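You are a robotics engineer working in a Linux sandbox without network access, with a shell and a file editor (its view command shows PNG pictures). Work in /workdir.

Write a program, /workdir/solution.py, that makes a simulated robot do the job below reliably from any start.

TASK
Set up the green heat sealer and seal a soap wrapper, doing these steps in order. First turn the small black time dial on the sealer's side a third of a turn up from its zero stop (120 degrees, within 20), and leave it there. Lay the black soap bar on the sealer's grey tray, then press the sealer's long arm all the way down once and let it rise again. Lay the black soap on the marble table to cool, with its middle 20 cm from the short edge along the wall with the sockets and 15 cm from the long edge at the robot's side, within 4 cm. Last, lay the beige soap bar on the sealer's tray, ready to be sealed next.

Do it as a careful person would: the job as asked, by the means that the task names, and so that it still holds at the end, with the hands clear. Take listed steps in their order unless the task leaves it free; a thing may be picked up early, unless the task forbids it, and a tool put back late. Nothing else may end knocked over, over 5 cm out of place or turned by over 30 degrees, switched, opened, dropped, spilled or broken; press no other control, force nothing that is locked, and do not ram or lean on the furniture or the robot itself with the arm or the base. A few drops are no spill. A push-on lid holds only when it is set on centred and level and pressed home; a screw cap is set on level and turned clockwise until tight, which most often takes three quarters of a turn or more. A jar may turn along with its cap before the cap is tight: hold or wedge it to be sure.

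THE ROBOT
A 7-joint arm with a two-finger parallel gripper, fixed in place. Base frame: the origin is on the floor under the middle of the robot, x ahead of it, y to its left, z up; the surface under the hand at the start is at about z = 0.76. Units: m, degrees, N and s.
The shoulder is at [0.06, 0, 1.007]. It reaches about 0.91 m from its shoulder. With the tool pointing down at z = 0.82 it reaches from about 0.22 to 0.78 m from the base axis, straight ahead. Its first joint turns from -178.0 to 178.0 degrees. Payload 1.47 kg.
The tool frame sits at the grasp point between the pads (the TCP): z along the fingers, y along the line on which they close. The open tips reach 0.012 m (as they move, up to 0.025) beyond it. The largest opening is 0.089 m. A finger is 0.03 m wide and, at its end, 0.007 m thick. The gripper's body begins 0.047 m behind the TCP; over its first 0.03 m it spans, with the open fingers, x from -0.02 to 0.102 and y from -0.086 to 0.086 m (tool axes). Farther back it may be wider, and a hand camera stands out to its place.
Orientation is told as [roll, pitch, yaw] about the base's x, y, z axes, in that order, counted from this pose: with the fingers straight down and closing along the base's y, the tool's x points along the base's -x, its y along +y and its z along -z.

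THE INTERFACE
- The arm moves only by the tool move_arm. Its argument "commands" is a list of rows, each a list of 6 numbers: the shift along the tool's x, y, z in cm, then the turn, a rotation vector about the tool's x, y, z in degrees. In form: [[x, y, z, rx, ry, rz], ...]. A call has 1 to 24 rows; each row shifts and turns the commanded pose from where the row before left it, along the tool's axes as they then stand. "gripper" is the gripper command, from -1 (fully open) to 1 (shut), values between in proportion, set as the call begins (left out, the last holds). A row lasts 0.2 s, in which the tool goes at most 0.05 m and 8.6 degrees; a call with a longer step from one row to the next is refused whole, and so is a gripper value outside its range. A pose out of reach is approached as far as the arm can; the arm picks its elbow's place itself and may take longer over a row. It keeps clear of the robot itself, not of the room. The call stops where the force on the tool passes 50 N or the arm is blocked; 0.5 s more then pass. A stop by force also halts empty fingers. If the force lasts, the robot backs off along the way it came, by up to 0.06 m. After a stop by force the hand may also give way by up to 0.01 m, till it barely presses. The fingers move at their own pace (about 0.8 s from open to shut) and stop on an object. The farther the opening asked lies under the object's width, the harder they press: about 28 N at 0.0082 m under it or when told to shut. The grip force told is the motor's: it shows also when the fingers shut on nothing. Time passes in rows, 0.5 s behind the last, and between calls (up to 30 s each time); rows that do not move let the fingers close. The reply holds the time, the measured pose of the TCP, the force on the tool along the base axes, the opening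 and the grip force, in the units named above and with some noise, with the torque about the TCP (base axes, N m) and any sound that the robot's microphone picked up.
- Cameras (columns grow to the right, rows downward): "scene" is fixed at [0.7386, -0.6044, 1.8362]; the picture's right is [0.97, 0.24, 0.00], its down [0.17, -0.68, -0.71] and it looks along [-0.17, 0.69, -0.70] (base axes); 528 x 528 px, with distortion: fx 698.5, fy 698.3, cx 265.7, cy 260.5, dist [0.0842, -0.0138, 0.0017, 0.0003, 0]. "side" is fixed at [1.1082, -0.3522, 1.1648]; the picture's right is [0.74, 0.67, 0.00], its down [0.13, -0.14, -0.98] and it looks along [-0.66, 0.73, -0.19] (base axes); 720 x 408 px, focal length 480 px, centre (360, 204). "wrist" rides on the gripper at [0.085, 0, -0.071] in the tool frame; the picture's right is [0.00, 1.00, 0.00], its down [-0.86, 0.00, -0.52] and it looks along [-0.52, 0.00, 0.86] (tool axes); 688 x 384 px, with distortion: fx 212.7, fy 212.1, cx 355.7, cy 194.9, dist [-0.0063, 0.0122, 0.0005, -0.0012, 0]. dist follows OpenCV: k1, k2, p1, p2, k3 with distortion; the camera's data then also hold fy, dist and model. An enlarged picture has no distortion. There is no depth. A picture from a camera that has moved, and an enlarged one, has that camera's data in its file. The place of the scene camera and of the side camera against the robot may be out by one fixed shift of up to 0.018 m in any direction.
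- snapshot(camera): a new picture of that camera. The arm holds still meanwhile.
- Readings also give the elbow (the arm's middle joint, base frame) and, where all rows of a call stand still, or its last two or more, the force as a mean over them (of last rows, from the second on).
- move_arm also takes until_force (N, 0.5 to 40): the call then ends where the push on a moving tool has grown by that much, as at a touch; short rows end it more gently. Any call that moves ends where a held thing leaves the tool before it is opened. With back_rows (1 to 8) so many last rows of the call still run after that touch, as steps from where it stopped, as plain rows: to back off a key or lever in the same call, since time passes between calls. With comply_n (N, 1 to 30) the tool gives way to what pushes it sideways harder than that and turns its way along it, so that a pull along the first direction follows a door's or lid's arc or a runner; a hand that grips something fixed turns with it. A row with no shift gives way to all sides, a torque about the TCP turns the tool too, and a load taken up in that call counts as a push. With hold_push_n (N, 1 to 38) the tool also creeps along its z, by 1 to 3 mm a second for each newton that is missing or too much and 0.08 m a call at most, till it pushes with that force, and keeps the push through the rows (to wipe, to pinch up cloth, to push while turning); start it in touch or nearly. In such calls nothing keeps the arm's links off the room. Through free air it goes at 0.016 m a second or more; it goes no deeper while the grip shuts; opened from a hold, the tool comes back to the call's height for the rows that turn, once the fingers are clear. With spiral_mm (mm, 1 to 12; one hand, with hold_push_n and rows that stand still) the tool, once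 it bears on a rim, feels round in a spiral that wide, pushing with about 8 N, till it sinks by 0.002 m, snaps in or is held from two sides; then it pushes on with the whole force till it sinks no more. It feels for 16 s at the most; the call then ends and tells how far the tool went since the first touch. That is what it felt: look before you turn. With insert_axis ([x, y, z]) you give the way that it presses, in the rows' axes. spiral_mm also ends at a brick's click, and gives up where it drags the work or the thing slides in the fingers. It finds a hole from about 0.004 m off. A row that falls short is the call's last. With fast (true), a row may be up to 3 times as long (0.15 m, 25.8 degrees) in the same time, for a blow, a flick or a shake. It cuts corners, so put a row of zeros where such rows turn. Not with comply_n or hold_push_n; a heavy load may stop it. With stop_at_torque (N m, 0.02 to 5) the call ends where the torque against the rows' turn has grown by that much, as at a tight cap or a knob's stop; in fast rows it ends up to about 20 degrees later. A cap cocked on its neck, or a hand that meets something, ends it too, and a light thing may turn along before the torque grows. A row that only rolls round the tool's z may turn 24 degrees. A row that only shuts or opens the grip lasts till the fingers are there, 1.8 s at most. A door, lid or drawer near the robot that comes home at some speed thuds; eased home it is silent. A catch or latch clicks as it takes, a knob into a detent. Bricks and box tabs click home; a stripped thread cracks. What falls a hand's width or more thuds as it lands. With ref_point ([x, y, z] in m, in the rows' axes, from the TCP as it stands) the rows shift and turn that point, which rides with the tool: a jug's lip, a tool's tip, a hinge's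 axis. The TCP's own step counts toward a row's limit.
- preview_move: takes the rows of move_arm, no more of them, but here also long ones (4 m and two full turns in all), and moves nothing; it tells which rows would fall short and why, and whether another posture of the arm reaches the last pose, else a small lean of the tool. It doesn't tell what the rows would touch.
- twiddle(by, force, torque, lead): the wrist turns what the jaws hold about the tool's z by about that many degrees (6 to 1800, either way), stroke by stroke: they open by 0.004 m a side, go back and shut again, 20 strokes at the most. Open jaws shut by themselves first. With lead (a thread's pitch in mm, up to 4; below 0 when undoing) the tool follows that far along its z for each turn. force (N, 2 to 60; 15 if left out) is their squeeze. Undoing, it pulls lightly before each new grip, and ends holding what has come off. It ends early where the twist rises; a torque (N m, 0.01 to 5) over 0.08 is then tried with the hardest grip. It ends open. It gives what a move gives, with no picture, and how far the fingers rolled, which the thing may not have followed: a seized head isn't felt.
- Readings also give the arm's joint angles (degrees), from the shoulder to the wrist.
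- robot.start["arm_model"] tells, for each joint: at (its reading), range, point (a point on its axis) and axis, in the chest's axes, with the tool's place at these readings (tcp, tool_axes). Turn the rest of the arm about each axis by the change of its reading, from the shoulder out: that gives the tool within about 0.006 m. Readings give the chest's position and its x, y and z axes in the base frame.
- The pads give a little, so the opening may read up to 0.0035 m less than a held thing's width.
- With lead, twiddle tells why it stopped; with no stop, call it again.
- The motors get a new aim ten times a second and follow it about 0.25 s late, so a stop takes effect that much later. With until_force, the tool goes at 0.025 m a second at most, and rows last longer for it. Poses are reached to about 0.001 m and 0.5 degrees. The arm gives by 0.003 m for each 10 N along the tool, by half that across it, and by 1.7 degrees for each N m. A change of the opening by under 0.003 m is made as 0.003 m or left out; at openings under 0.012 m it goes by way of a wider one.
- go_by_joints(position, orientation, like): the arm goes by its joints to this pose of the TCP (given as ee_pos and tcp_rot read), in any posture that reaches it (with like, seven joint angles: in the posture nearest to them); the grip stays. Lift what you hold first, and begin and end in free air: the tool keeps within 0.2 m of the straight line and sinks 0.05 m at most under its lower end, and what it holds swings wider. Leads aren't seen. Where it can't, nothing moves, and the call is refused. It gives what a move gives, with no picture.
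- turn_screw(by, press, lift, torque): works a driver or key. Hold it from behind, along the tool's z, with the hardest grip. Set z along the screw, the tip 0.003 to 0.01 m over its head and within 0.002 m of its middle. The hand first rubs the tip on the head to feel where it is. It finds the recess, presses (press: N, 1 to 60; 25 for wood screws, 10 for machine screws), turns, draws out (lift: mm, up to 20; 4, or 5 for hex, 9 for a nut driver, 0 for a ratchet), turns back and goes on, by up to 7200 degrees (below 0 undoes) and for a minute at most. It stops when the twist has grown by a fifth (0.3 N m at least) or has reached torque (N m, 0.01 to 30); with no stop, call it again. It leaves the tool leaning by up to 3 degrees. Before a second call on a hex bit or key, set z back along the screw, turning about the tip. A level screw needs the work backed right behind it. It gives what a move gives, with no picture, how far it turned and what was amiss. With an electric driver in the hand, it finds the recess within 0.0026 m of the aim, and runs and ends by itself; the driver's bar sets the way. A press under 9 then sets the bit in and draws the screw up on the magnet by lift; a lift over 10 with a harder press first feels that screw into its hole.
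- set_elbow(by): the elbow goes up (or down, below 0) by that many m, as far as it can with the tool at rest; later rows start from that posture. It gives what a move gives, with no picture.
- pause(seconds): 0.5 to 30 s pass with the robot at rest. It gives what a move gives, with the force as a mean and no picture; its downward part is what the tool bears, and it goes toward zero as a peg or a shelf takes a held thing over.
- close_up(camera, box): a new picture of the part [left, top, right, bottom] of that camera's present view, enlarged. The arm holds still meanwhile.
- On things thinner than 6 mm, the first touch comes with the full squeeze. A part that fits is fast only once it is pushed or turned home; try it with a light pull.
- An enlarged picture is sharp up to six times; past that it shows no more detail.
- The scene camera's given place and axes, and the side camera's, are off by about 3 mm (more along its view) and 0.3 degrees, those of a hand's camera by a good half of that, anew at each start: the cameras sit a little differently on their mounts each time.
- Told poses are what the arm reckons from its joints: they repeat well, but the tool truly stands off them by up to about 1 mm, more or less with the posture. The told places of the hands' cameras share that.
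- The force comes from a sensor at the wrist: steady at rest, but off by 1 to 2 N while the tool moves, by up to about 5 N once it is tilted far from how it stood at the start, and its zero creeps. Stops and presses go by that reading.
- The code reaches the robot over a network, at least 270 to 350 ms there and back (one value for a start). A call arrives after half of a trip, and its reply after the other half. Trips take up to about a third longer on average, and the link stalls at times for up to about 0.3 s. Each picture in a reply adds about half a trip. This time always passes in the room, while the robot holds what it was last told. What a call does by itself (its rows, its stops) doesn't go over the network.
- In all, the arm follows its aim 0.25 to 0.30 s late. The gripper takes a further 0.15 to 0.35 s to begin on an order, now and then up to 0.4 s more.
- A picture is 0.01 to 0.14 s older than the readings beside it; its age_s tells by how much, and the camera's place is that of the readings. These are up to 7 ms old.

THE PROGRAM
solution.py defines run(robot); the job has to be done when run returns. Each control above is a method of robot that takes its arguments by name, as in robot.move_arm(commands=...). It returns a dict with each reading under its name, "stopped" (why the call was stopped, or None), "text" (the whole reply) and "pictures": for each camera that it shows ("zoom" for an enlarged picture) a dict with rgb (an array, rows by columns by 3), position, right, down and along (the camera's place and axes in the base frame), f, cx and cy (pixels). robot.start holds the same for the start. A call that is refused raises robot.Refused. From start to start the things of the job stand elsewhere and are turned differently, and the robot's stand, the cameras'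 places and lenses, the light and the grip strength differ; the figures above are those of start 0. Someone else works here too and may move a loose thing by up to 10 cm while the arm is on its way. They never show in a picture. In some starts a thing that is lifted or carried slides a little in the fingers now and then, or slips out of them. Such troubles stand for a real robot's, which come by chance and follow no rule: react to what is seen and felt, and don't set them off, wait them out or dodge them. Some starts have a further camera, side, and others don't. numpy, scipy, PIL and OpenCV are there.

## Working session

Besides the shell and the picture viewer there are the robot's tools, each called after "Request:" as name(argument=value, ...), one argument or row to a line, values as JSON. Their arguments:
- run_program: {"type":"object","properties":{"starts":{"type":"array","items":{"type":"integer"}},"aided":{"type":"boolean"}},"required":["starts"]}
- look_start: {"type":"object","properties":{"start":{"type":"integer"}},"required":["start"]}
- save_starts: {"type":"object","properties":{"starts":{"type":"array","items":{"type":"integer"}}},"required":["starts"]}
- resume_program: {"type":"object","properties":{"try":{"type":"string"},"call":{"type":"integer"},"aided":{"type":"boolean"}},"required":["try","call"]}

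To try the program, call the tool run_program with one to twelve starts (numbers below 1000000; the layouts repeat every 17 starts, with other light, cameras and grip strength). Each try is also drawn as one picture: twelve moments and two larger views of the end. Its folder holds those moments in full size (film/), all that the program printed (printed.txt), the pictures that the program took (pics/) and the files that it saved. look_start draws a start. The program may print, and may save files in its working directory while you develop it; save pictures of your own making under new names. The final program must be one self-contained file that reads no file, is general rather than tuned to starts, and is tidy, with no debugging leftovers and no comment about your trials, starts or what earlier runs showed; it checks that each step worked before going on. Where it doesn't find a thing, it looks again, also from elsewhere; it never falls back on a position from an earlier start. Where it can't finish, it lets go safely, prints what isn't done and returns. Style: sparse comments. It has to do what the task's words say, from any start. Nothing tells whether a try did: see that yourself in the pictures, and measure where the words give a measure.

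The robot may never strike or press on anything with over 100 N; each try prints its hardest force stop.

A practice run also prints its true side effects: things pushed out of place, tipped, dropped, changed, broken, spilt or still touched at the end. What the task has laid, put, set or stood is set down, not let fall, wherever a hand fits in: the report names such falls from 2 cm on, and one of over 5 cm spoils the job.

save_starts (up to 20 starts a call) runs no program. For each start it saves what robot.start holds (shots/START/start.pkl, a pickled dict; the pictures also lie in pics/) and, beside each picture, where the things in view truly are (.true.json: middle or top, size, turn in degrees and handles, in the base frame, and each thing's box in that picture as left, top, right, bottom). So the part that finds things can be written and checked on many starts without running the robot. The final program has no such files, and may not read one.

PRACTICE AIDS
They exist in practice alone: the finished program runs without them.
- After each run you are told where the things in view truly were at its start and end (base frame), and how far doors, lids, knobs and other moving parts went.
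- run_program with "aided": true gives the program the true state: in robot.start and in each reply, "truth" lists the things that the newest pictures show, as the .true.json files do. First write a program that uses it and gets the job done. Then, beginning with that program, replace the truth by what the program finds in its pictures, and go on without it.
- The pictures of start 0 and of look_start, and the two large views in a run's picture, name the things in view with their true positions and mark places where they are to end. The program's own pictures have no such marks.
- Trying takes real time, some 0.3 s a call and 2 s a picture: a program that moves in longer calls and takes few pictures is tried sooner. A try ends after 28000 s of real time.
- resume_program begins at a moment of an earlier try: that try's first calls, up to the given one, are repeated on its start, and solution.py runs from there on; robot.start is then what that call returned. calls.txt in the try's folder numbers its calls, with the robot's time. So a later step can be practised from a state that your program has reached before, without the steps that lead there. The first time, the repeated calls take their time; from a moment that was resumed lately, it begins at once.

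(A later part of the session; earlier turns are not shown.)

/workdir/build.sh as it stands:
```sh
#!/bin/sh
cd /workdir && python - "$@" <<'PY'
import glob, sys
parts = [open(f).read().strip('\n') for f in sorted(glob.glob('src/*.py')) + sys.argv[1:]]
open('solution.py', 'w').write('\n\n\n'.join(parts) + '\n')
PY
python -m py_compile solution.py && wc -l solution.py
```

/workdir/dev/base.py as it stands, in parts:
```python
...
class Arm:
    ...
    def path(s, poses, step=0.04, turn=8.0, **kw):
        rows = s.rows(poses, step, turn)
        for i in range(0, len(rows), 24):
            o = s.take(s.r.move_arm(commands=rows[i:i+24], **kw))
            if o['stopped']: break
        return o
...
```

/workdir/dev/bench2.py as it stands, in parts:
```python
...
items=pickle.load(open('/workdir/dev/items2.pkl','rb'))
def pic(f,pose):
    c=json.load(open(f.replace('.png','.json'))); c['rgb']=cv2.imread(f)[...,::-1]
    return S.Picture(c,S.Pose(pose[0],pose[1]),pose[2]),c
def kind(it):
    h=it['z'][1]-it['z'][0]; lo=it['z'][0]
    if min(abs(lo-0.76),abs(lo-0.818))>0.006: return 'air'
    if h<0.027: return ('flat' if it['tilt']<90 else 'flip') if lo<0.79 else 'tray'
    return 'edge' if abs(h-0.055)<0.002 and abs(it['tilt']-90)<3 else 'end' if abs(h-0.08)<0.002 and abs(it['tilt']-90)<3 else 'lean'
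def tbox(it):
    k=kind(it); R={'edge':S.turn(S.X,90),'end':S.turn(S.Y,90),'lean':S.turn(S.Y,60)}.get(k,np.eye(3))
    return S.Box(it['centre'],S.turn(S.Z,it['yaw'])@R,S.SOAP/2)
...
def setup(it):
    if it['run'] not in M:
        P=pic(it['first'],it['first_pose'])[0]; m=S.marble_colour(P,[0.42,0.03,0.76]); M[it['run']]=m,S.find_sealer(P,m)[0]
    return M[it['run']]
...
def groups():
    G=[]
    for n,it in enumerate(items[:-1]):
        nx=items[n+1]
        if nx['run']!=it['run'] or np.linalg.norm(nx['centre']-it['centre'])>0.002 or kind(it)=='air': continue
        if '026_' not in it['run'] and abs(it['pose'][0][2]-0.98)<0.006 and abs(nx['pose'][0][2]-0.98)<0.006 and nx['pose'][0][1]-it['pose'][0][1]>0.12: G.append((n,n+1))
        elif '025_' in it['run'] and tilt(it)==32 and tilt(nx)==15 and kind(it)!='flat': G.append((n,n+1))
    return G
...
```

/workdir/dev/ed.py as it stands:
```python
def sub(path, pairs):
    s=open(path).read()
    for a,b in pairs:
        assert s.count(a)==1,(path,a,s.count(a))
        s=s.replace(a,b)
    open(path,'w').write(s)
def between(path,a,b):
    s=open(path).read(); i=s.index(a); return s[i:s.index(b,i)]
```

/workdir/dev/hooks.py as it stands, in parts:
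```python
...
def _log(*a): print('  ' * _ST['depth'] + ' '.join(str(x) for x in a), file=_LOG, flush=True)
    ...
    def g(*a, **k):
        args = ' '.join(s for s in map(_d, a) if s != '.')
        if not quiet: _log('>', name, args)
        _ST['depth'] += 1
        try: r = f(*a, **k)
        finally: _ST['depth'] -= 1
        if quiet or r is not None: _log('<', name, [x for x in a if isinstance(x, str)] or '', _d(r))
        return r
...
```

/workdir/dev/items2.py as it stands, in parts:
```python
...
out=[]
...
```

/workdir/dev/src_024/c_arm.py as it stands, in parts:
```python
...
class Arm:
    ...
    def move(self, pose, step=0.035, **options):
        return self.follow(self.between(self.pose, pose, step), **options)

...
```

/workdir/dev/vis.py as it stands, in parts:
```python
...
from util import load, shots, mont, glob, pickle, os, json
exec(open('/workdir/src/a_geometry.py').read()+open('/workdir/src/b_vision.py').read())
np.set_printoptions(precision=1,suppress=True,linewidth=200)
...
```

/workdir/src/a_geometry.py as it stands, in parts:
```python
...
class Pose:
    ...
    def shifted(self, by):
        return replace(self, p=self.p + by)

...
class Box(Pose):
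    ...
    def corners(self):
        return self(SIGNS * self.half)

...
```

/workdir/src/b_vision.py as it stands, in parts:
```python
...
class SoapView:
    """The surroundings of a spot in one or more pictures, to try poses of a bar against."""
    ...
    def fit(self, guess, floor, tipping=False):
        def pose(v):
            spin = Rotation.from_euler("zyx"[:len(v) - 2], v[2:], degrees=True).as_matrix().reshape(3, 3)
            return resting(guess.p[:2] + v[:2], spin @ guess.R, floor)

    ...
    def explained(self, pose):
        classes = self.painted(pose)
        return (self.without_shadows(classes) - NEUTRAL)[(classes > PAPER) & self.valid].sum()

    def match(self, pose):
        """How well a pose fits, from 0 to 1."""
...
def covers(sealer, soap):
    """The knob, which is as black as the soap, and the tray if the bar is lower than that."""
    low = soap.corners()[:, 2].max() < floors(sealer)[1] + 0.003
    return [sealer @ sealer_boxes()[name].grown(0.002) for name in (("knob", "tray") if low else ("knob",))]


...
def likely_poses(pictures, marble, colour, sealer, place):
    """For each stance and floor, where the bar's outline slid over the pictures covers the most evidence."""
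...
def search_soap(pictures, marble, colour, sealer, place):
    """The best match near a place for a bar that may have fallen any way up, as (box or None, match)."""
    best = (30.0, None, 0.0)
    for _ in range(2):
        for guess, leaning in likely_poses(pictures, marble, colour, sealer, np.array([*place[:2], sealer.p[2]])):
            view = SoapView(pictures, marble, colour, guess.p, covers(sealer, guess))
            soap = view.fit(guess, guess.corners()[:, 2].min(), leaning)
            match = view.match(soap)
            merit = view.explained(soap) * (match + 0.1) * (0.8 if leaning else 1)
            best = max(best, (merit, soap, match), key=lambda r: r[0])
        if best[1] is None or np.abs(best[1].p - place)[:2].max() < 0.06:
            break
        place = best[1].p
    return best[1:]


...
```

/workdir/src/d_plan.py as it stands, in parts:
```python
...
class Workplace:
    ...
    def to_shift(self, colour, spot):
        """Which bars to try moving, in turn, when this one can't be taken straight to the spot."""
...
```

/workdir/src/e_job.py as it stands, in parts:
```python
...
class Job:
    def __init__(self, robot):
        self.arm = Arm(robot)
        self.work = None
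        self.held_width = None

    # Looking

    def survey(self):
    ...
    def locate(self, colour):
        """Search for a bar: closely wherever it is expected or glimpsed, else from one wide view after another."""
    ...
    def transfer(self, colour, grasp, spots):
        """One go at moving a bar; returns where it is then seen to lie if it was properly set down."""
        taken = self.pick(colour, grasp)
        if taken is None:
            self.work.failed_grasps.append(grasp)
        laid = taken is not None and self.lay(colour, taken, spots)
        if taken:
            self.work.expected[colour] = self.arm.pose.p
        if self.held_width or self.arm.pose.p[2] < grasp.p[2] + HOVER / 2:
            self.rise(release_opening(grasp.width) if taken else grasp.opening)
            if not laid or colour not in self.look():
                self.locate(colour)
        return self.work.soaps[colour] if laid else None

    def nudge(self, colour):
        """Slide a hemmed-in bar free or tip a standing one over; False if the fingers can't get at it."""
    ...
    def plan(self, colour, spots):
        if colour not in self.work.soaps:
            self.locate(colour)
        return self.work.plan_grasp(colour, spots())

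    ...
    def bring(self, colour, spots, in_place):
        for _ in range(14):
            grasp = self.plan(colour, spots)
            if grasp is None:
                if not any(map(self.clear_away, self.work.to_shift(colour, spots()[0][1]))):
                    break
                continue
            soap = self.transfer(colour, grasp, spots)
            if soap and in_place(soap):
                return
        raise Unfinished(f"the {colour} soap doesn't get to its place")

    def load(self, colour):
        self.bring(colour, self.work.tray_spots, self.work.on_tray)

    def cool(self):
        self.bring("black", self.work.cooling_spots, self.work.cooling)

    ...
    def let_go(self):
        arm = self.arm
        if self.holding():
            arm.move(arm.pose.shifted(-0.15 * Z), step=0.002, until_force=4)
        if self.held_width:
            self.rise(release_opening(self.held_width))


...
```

View /workdir/runs/029_start12/film.png

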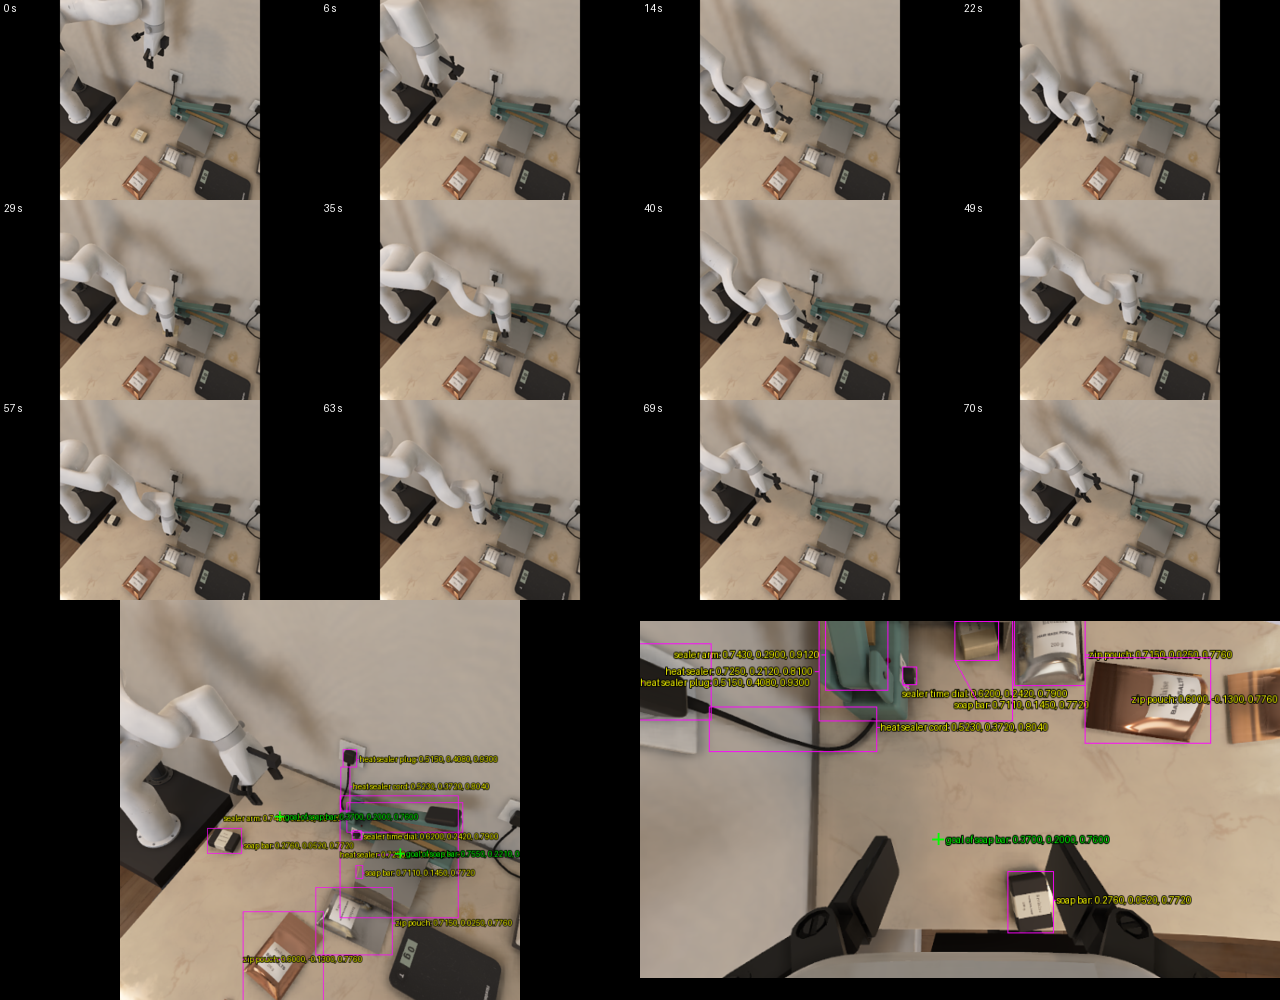

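```bash
cd /workdir && python dev/items2.py 025 027 028 029 | cut -c1-10; cat > dev/x3.py <<'E'
import sys; sys.path.insert(0,'/workdir/dev')
from bench2 import *
def fits(g):
    it=items[g[0]]; marble,sealer=setup(it); Ps=[pic(items[n]['f'],items[n]['pose'])[0] for n in g]; b=tbox(it); rng=np.random.default_rng(g[0])
    place=b.p+rng.normal(0,0.03,3); place[2]=0.79; out=[]
    for guess,leaning in S.likely_poses(Ps,marble,it['colour'],sealer,place):
        view=S.SoapView(Ps,marble,it['colour'],guess.p,S.covers(sealer,guess)); s=view.fit(guess,guess.corners()[:,2].min(),leaning); m=view.match(s)
        out.append((view.explained(s)*(m+0.1),leaning,float(m),np.degrees(np.arccos(np.abs(s.R[2]).max())),np.linalg.norm(s.p-b.p)))
    a=max(o for o in out if not o[1]); l=max(o for o in out if o[1])
    return g[0],it['colour'],kind(it),it['tilt'],l[0]/max(a[0],1),a,l
if __name__=='__main__':
    with Pool(2) as p: R=p.map(fits,groups(),2)
    pickle.dump(R,open('/workdir/dev/res3.pkl','wb'))
    f=lambda r:'%d %s %s t%d ratio %.2f  plain m%.2f e%.0f | lean m%.2f tilt %.0f e%.0f'%(*r[:5],r[5][2],1000*r[5][4],r[6][2],r[6][3],1000*r[6][4])
    for r in R:
        if r[2]=='lean': print(f(r))
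    N=sorted([r for r in R if r[2]!='lean' and r[5][2]>0.5],key=lambda r:-r[4]); print(len(N),np.percentile([r[4] for r in N],[50,90,99]))
    for r in N[:12]: print(f(r))
E
timeout 570 python dev/x3.py
```

```text
1582 [(('b
283 black lean t135 ratio 1.27  plain m0.64 e19 | lean m0.76 tilt 41 e5
328 beige lean t73 ratio 11.34  plain m0.00 e10 | lean m0.85 tilt 16 e4
468 black lean t136 ratio 1.32  plain m0.63 e19 | lean m0.77 tilt 41 e3
627 black lean t55 ratio 12.70  plain m0.00 e18 | lean m0.83 tilt 32 e3
1434 black lean t30 ratio 0.93  plain m0.79 e12 | lean m0.78 tilt 9 e7
1438 black lean t30 ratio 1.03  plain m0.74 e13 | lean m0.80 tilt 26 e2
1442 black lean t29 ratio 1.02  plain m0.76 e14 | lean m0.81 tilt 25 e3
1447 black lean t29 ratio 1.07  plain m0.74 e13 | lean m0.82 tilt 25 e3
1451 black lean t29 ratio 1.03  plain m0.76 e13 | lean m0.82 tilt 22 e3
1456 black lean t28 ratio 1.00  plain m0.75 e14 | lean m0.78 tilt 7 e9
1460 black lean t28 ratio 1.04  plain m0.76 e13 | lean m0.82 tilt 23 e3
1465 black lean t28 ratio 1.05  plain m0.75 e12 | lean m0.82 tilt 22 e3
1469 black lean t28 ratio 1.00  plain m0.76 e12 | lean m0.81 tilt 19 e4
1473 black lean t26 ratio 1.02  plain m0.77 e12 | lean m0.82 tilt 21 e3
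1477 black lean t26 ratio 0.98  plain m0.77 e12 | lean m0.80 tilt 21 e2
1544 beige lean t25 ratio 1.21  plain m0.67 e15 | lean m0.77 tilt 18 e5
1546 beige lean t25 ratio 1.33  plain m0.65 e16 | lean m0.79 tilt 25 e5
180 [0.923 0.952 1.011]
892 beige edge t90 ratio 1.02  plain m0.66 e1 | lean m0.67 tilt 2 e2
160 black edge t90 ratio 1.01  plain m0.77 e4 | lean m0.78 tilt 1 e4
490 black edge t90 ratio 1.01  plain m0.81 e3 | lean m0.82 tilt 2 e4
1166 beige edge t90 ratio 1.01  plain m0.73 e3 | lean m0.73 tilt 0 e3
314 black edge t90 ratio 1.00  plain m0.78 e3 | lean m0.78 tilt 1 e4
610 black edge t90 ratio 1.00  plain m0.73 e3 | lean m0.73 tilt 1 e3
894 beige edge t90 ratio 0.99  plain m0.74 e2 | lean m0.74 tilt 1 e2
1373 beige edge t90 ratio 0.99  plain m0.72 e2 | lean m0.70 tilt 3 e3
242 black edge t90 ratio 0.98  plain m0.75 e3 | lean m0.74 tilt 1 e3
356 black end t90 ratio 0.98  plain m0.81 e2 | lean m0.80 tilt 0 e2
878 beige edge t90 ratio 0.97  plain m0.72 e3 | lean m0.71 tilt 3 e3
264 black flip t180 ratio 0.96  plain m0.75 e3 | lean m0.76 tilt 3 e4/workdir/dev/x3.py:8: RuntimeWarning: invalid value encountered in arccos
  out.append((view.explained(s)*(m+0.1),leaning,float(m),np.degrees(np.arccos(np.abs(s.R[2]).max())),np.linalg.norm(s.p-b.p)))
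/workdir/dev/x3.py:8: RuntimeWarning: invalid value encountered in arccos
  out.append((view.explained(s)*(m+0.1),leaning,float(m),np.degrees(np.arccos(np.abs(s.R[2]).max())),np.linalg.norm(s.p-b.p)))
```

```bash
cd /workdir && python - <<'E'
import sys; sys.path.insert(0,'dev')
from ed import *
V,P,J='src/b_vision.py','src/d_plan.py','src/e_job.py'
sub(V,[('''            merit = view.explained(soap) * (match + 0.1) * (0.8 if leaning else 1)
            best = max(best, (merit, soap, match), key=lambda r: r[0])
''','''            best = max(best, (view.explained(soap) * (match + 0.1), soap, match), key=lambda r: r[0])
''')])
sub(J,[('''        self.held_width = None

    # Looking''','''        self.held_width = None
        self.misses = 0

    # Looking'''),
('''        if taken is None:
            self.work.failed_grasps.append(grasp)
''','''        self.misses = 0 if taken else self.misses + 1
        if taken is None:
            self.work.failed_grasps.append(grasp)
'''),
('''        for _ in range(14):
            grasp = self.plan(colour, spots)
            if grasp is None:
                if not any(map(self.clear_away, self.work.to_shift(colour, spots()[0][1]))):
                    break
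                continue
            soap = self.transfer(colour, grasp, spots)
            if soap and in_place(soap):
                return
''','''        for _ in range(16):
            grasp = self.plan(colour, spots)
            if grasp is None:
                if not any(map(self.clear_away, self.work.to_shift(colour, spots()[0][1]))):
                    break
            elif self.misses >= 3:
                self.misses = 0
                self.nudge(colour)
            else:
                soap = self.transfer(colour, grasp, spots)
                if soap and in_place(soap):
                    return
''')])
E
./build.sh dev/hooks.py dev/drops.py; grep -E "DROP|left the|RECOV|< lay|< lower" runs/029_start19/dev.log | cut -c1-150; cat dev/resume_cool.py; grep -n "" runs/029_start3/calls.txt | sed -n 20,34p | cut -c1-100
```

```text
1542 solution.py
        DROP beige [ 0.0443 -0.087   0.0801]
      < lay ['beige'] False
        < lower  0.0095
      < lay ['beige'] True
RECOVERED
      #52 move_ 6  t 94.4 [0.6371, 0.2351, 0.8665] F [0.3, 0.0, -0.2] w 0.0036 2.0 q [-7, 27, 28, 111, 10, 25, -48]  stopped in row 6: the held thing 
    < lay ['beige'] False
      < lower  0.0017
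    < lay ['beige'] True
RECOVERED
        #89 move_ 12  t 170.0 [0.5772, 0.2365, 0.8555] F [-0.5, 0.3, -0.1] w 0.0024 2.4 q [41, 21, -21, 114, 34, 39, -74]  stopped in row 9: the held 
      < lay ['beige'] False
        < lower  0.0044
      < lay ['beige'] True
RECOVERED
      #124 move_ 6  t 233.0 [0.6272, 0.2366, 0.8642] F [0.0, 0.4, 0.1] w 0.0 14.0 q [54, 30, -40, 108, 58, 41, -79]  stopped in row 6: the held thing 
    < lay ['beige'] False
        #165 move_ 8  t 320.9 [0.4237, 0.2352, 0.8253] F [0.4, -0.2, 0.1] w 0.002 2.5 q [-1, 6, 27, 138, 26, 37, -103]  stopped in row 6: the held thi
    < lay ['beige'] False
        #184 move_ 5  t 358.0 [0.4926, 0.2157, 0.825] F [0.4, 0.0, 0.0] w 0.0004 2.0 q [26, 14, -5, 126, 30, 41, -106]  stopped in row 1: the held thi
    < lay ['beige'] False
      < lower  0.0007
    < lay ['beige'] True
RECOVERED
Job.set_dial = lambda self: None
Job.seal = lambda self: None
_load0 = Job.load
Job.load = lambda self, colour: None if colour == 'black' else _load0(self, colour)
_trace(Workplace, 'way_out', True)
_d0 = _d
def _d(v): return str(v) if isinstance(v, np.ndarray) and v.shape == (3,) else _d0(v) + (' skew %d' % v.skew if isinstance(v, Grasp) else '')
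20:20 40.0 s move_arm
21:21 42.2 s move_arm
22:22 42.6 s snapshot
23:23 45.2 s move_arm
24:24 45.5 s snapshot
25:25 50.5 s move_arm
26:26 50.9 s snapshot
27:27 53.2 s move_arm
28:28 53.5 s snapshot
29:29 55.0 s move_arm
30:30 58.0 s move_arm
31:31 59.0 s move_arm
32:32 60.5 s move_arm
33:33 61.7 s move_arm
34:34 64.0 s move_arm
```

```bash
cd /workdir && cat > dev/resume_load.py <<'E'
_d0 = _d
def _d(v): return str(v) if isinstance(v, np.ndarray) and v.shape == (3,) else _d0(v)
def _run(robot):
    job = Job(robot); job.arm.move(job.arm.pose.shifted(0.03 * Z)); job.survey()
    job.work.expected['black'] = np.array([0.64, 0.2, 0.85]); _log('DROP black')
    try:
        job.locate('black'); job.load('black'); job.cool(); _log('RECOVERED'); print('RECOVERED')
    except Unfinished as e:
        job.let_go(); _log('FAILED', e); print('FAILED', e)
E
./build.sh dev/hooks.py dev/resume_load.py
```

```text
1518 solution.py
```

Request:
resume_program(
  try="029_start3",
  call=20,
  aided=true,
)

```text
start 3: the program ran to its end; ended at 177 s after 68 calls; force stops 0; side effects: none; picture: runs/030_start3/film.png
truly, at the start (base frame, m): sealer time dial middle [0.62, 0.293, 0.79], turned to 0.0 degrees (shut 0.0, open 240.0); soap bar middle [0.387, -0.116, 0.772], turned 103.0 degrees; sealer tray top [0.755, 0.271, 0.818], turned 0.0 degrees; sealer arm middle [0.743, 0.34, 0.912], turned to 22.0 degrees (shut 22.0, open 0.0); soap bar middle [0.468, 0.353, 0.772], turned 113.0 degrees; zip pouch middle [0.6, -0.08, 0.776], turned -8.0 degrees
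truly, at the end (base frame, m): sealer time dial middle [0.62, 0.293, 0.79], turned to 0.0 degrees (shut 0.0, open 240.0); soap bar middle [0.366, 0.247, 0.772], turned 120.0 degrees; sealer tray top [0.755, 0.271, 0.818], turned 0.0 degrees; sealer arm middle [0.743, 0.34, 0.912], turned to 22.0 degrees (shut 22.0, open 0.0); soap bar middle [0.468, 0.353, 0.772], turned 113.0 degrees; heat sealer cord middle [0.523, 0.422, 0.804]; heat sealer plug middle [0.515, 0.458, 0.93], turned 0.0 degrees; heat sealer middle [0.725, 0.262, 0.81], turned 0.0 degrees; zip pouch middle [0.715, 0.075, 0.767]; zip pouch middle [0.6, -0.08, 0.776], turned -8.0 degrees
truly, parts that move: sealer time dial turns from 0 (shut) to 240 (open) degrees: 0 at the start, 0 to 0 on the way, 0 at the end; sealer arm turns from 22 (shut) to 0 (open) degrees: 22 at the start, 22 to 22 on the way, 22 at the end; parcel scale tare button slides from 0 (shut) to 2 (open) mm: -0 at the start, -0 to -0 on the way, -0 at the end; printer power key slides from 0 (shut) to 2 (open) mm: -0 at the start, -0 to -0 on the way, -0 at the end; printer lid turns from 0 (shut) to 100 (open) degrees: -0 at the start, -0 to -0 on the way, -0 at the end
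RECOVERED
```

Request:
resume_program(
  try="024_start5322",
  call=79,
  aided=true,
)

```text
start 5322: the program ran to its end; ended at 417 s after 124 calls; force stops 0; side effects: none; picture: runs/031_start5322/film.png
truly, at the start (base frame, m): sealer time dial middle [0.62, 0.292, 0.79], turned to 0.0 degrees (shut 0.0, open 240.0); soap bar middle [0.554, 0.074, 0.772], turned -6.0 degrees; sealer tray top [0.755, 0.271, 0.818], turned 0.0 degrees; sealer arm middle [0.743, 0.34, 0.912], turned to 22.0 degrees (shut 22.0, open 0.0); marble table top [0.8, -0.515, 0.76], turned -90.0 degrees; soap bar middle [0.495, 0.24, 0.772], turned -35.0 degrees; heat sealer plug middle [0.515, 0.458, 0.93], turned 0.0 degrees
truly, at the end (base frame, m): sealer time dial middle [0.62, 0.292, 0.79], turned to 120.5 degrees (shut 0.0, open 240.0); soap bar middle [0.36, 0.245, 0.772], turned 60.0 degrees; sealer tray top [0.755, 0.271, 0.818], turned 0.0 degrees; sealer arm middle [0.743, 0.34, 0.912], turned to 22.0 degrees (shut 22.0, open 0.0); soap bar middle [0.494, 0.24, 0.772], turned -35.0 degrees; heat sealer cord middle [0.523, 0.422, 0.804]; heat sealer plug middle [0.515, 0.458, 0.93], turned 0.0 degrees; heat sealer middle [0.725, 0.262, 0.81], turned 0.0 degrees; zip pouch middle [0.715, 0.075, 0.776], turned -86.0 degrees; zip pouch middle [0.6, -0.08, 0.776], turned -8.0 degrees
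truly, parts that move: sealer time dial turns from 0 (shut) to 240 (open) degrees: 0 at the start, 0 to 120.5 on the way, 120.5 at the end; sealer arm turns from 22 (shut) to 0 (open) degrees: 22 at the start, -0 to 22 on the way, 22 at the end; parcel scale tare button slides from 0 (shut) to 2 (open) mm: -0 at the start, -0 to -0 on the way, -0 at the end; printer power key slides from 0 (shut) to 2 (open) mm: -0 at the start, -0 to -0 on the way, -0 at the end; printer lid turns from 0 (shut) to 100 (open) degrees: -0 at the start, -0 to -0 on the way, -0 at the end
RECOVERED
```

```bash
cd /workdir && ./build.sh && awk 'length>120{print FILENAME": "FNR}' solution.py; python - <<'E'
import ast,re,collections
src=open('/workdir/solution.py').read(); t=ast.parse(src)
names=[]
for n in t.body:
    if isinstance(n,(ast.FunctionDef,ast.ClassDef)): names.append(n.name)
    if isinstance(n,ast.ClassDef): names+= [m.name for m in n.body if isinstance(m,ast.FunctionDef) and not m.name.startswith('__')]
    if isinstance(n,ast.Assign): names+=[x.id for a in n.targets for x in ast.walk(a) if isinstance(x,ast.Name)]
    if isinstance(n,(ast.Import,ast.ImportFrom)): names+=[a.asname or a.name for a in n.names]
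print('used once only:',[n for n in names if len(re.findall(r'\b'+n+r'\b',src))<2])
import builtins,symtable
def walk(tb):
    for s in tb.get_symbols():
        if s.is_global() and s.is_referenced() and s.get_name() not in names and not hasattr(builtins,s.get_name()): print('undefined',tb.get_name(),s.get_name())
        if tb.get_type()=='function' and s.is_local() and not s.is_referenced() and s.get_name() not in('_','self') and not s.get_name().startswith('.') and not any(s.get_name() in [x.get_name() for x in c.get_symbols()] for c in tb.get_children()): print('unused',tb.get_name(),s.get_name())
    for c in tb.get_children(): walk(c)
walk(symtable.symtable(src,'s','exec'))
E
grep -nE "DEBUG|truth|open\(|pickle|print\(|trial|#" solution.py | cut -c1-170; grep -c "^$" solution.py; python - <<'E'
import re
s=open('/workdir/solution.py').read(); print([s[:m.start()].count('\n') for m in re.finditer(r'\n{4,}',s)])
E
md5sum solution.py; cat dev/clean_brief.py | head -40
```

```text
1455 solution.py
used once only: ['run']
unused samples spacing
unused sealer_match sealer
unused rounded radius
unused rounded part
unused painted_soap pose
unused __init__ marble
unused __init__ spot
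unused __init__ covers
unused painted pose
unused likely_poses marble
unused likely_poses colour
unused likely_poses scores
unused likely_poses stance
unused between first
unused boxes without
unused plan_nudge crest
unused plan_nudge way
unused close_views x
unused close_views y
unused bars_at_dial points
21:# The sealer's own frame: origin in the middle of the dial's label, x from the hinge
22:# to the handle, y into the housing, z up.
35:OPEN_TABLE = np.array([0.27, -0.28, 0.0])  # from the table's corner
46:# ---------------------------------------------------------------- geometry
172:# ------------------------------------------------------------------ vision
380:    # The marble is brighter and warmer than the gap behind it.
436:NEUTRAL = 0.35  # evidence that speaks neither for nor against a bare end
632:# --------------------------------------------------------------------- arm
748:# ---------------------------------------------------------------- planning
1000:        # Straight up and straight down at the ends, with a halt so that the arm doesn't cut the corner.
1030:# --------------------------------------------------------------------- job
1034:DIAL_SWING = (-30.0, 10.0)  # the tray is in the hand's way beyond this
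1051:    # Looking
1141:    # The dial
1162:        # A picture tells distance less well than direction, so the table's height has half a say.
1226:    # The soap
1368:    # The lever
1417:    # The end
1453:            print(f"Stopped: {trouble}. Not done: {'; '.join(name for name, _ in steps[number:])}.")
1455:    print("Done: the dial is set, the black soap is sealed and cooling, the beige soap is on the tray.")
273
[510]
3b8cba80f99dae0649faa0776f84bb72  solution.py
"""Account of clean-build runs from calls.txt and the pictures' camera data."""
import sys,glob,json,re,os,numpy as np,cv2
ends=[]
for d in sorted(glob.glob('/workdir/runs/%s_start*'%sys.argv[1]),key=lambda s:int(s.split('start')[-1])):
    calls=[l.split() for l in open(d+'/calls.txt')]
    names=[c[3] for c in calls]
    shots=[i for i,n in enumerate(names) if n in('snapshot','close_up')]
    fs=sorted(f for f in glob.glob(d+'/pics/*.json') if not os.path.basename(f).startswith('000_') and 'true' not in f)
    out=[]
    assert len(fs)==len(shots),(len(fs),len(shots))
    for i,f in zip(shots,fs):
        if names[i]!='snapshot': continue
        c=json.load(open(f)); r,dn,al=[np.array(c[k]) for k in('right','down','along')]
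        x=-0.856*dn-0.517*al; z=-0.517*dn+0.856*al
        p=np.array(c['position'])-0.085*x+0.071*z
        if i+1<len(names) and names[i+1]=='pause': out.append('SET(%.2f,%.2f,%.2f)'%tuple(p))
        elif names[i+1:i+2]!=['close_up'] and (p[2]<0.805 or (0.835<p[2]<0.86 and p[0]>0.72)): out.append('grip(%.2f,%.2f)'%tuple(p[:2]))
    print(d.split('start')[-1],'zooms',names.count('close_up'),' '.join(out))
    im=cv2.imread(sorted(glob.glob(d+'/film/*.png'))[-1]); im=cv2.resize(im,(330,330),interpolation=cv2.INTER_AREA)
    cv2.putText(im,d.split('start')[-1],(5,20),0,0.7,(0,0,255),2); ends.append(im)
while len(ends)%4: ends.append(0*ends[0])
cv2.imwrite('/workdir/dev/m1.png',np.vstack([np.hstack(ends[k:k+4]) for k in range(0,len(ends),4)]))
```

```bash
cd /workdir && python - <<'E'
import re
p='src/b_vision.py'; s=open(p).read(); open(p,'w').write(re.sub(r'\n{4,}','\n\n\n',s))
E
./build.sh && md5sum solution.py && cp solution.py dev/final_candidate_3.py && cp -r src dev/src_032
```

```text
1454 solution.py
f3c9836b05e8a04152c40330406eb2ea  solution.py
```

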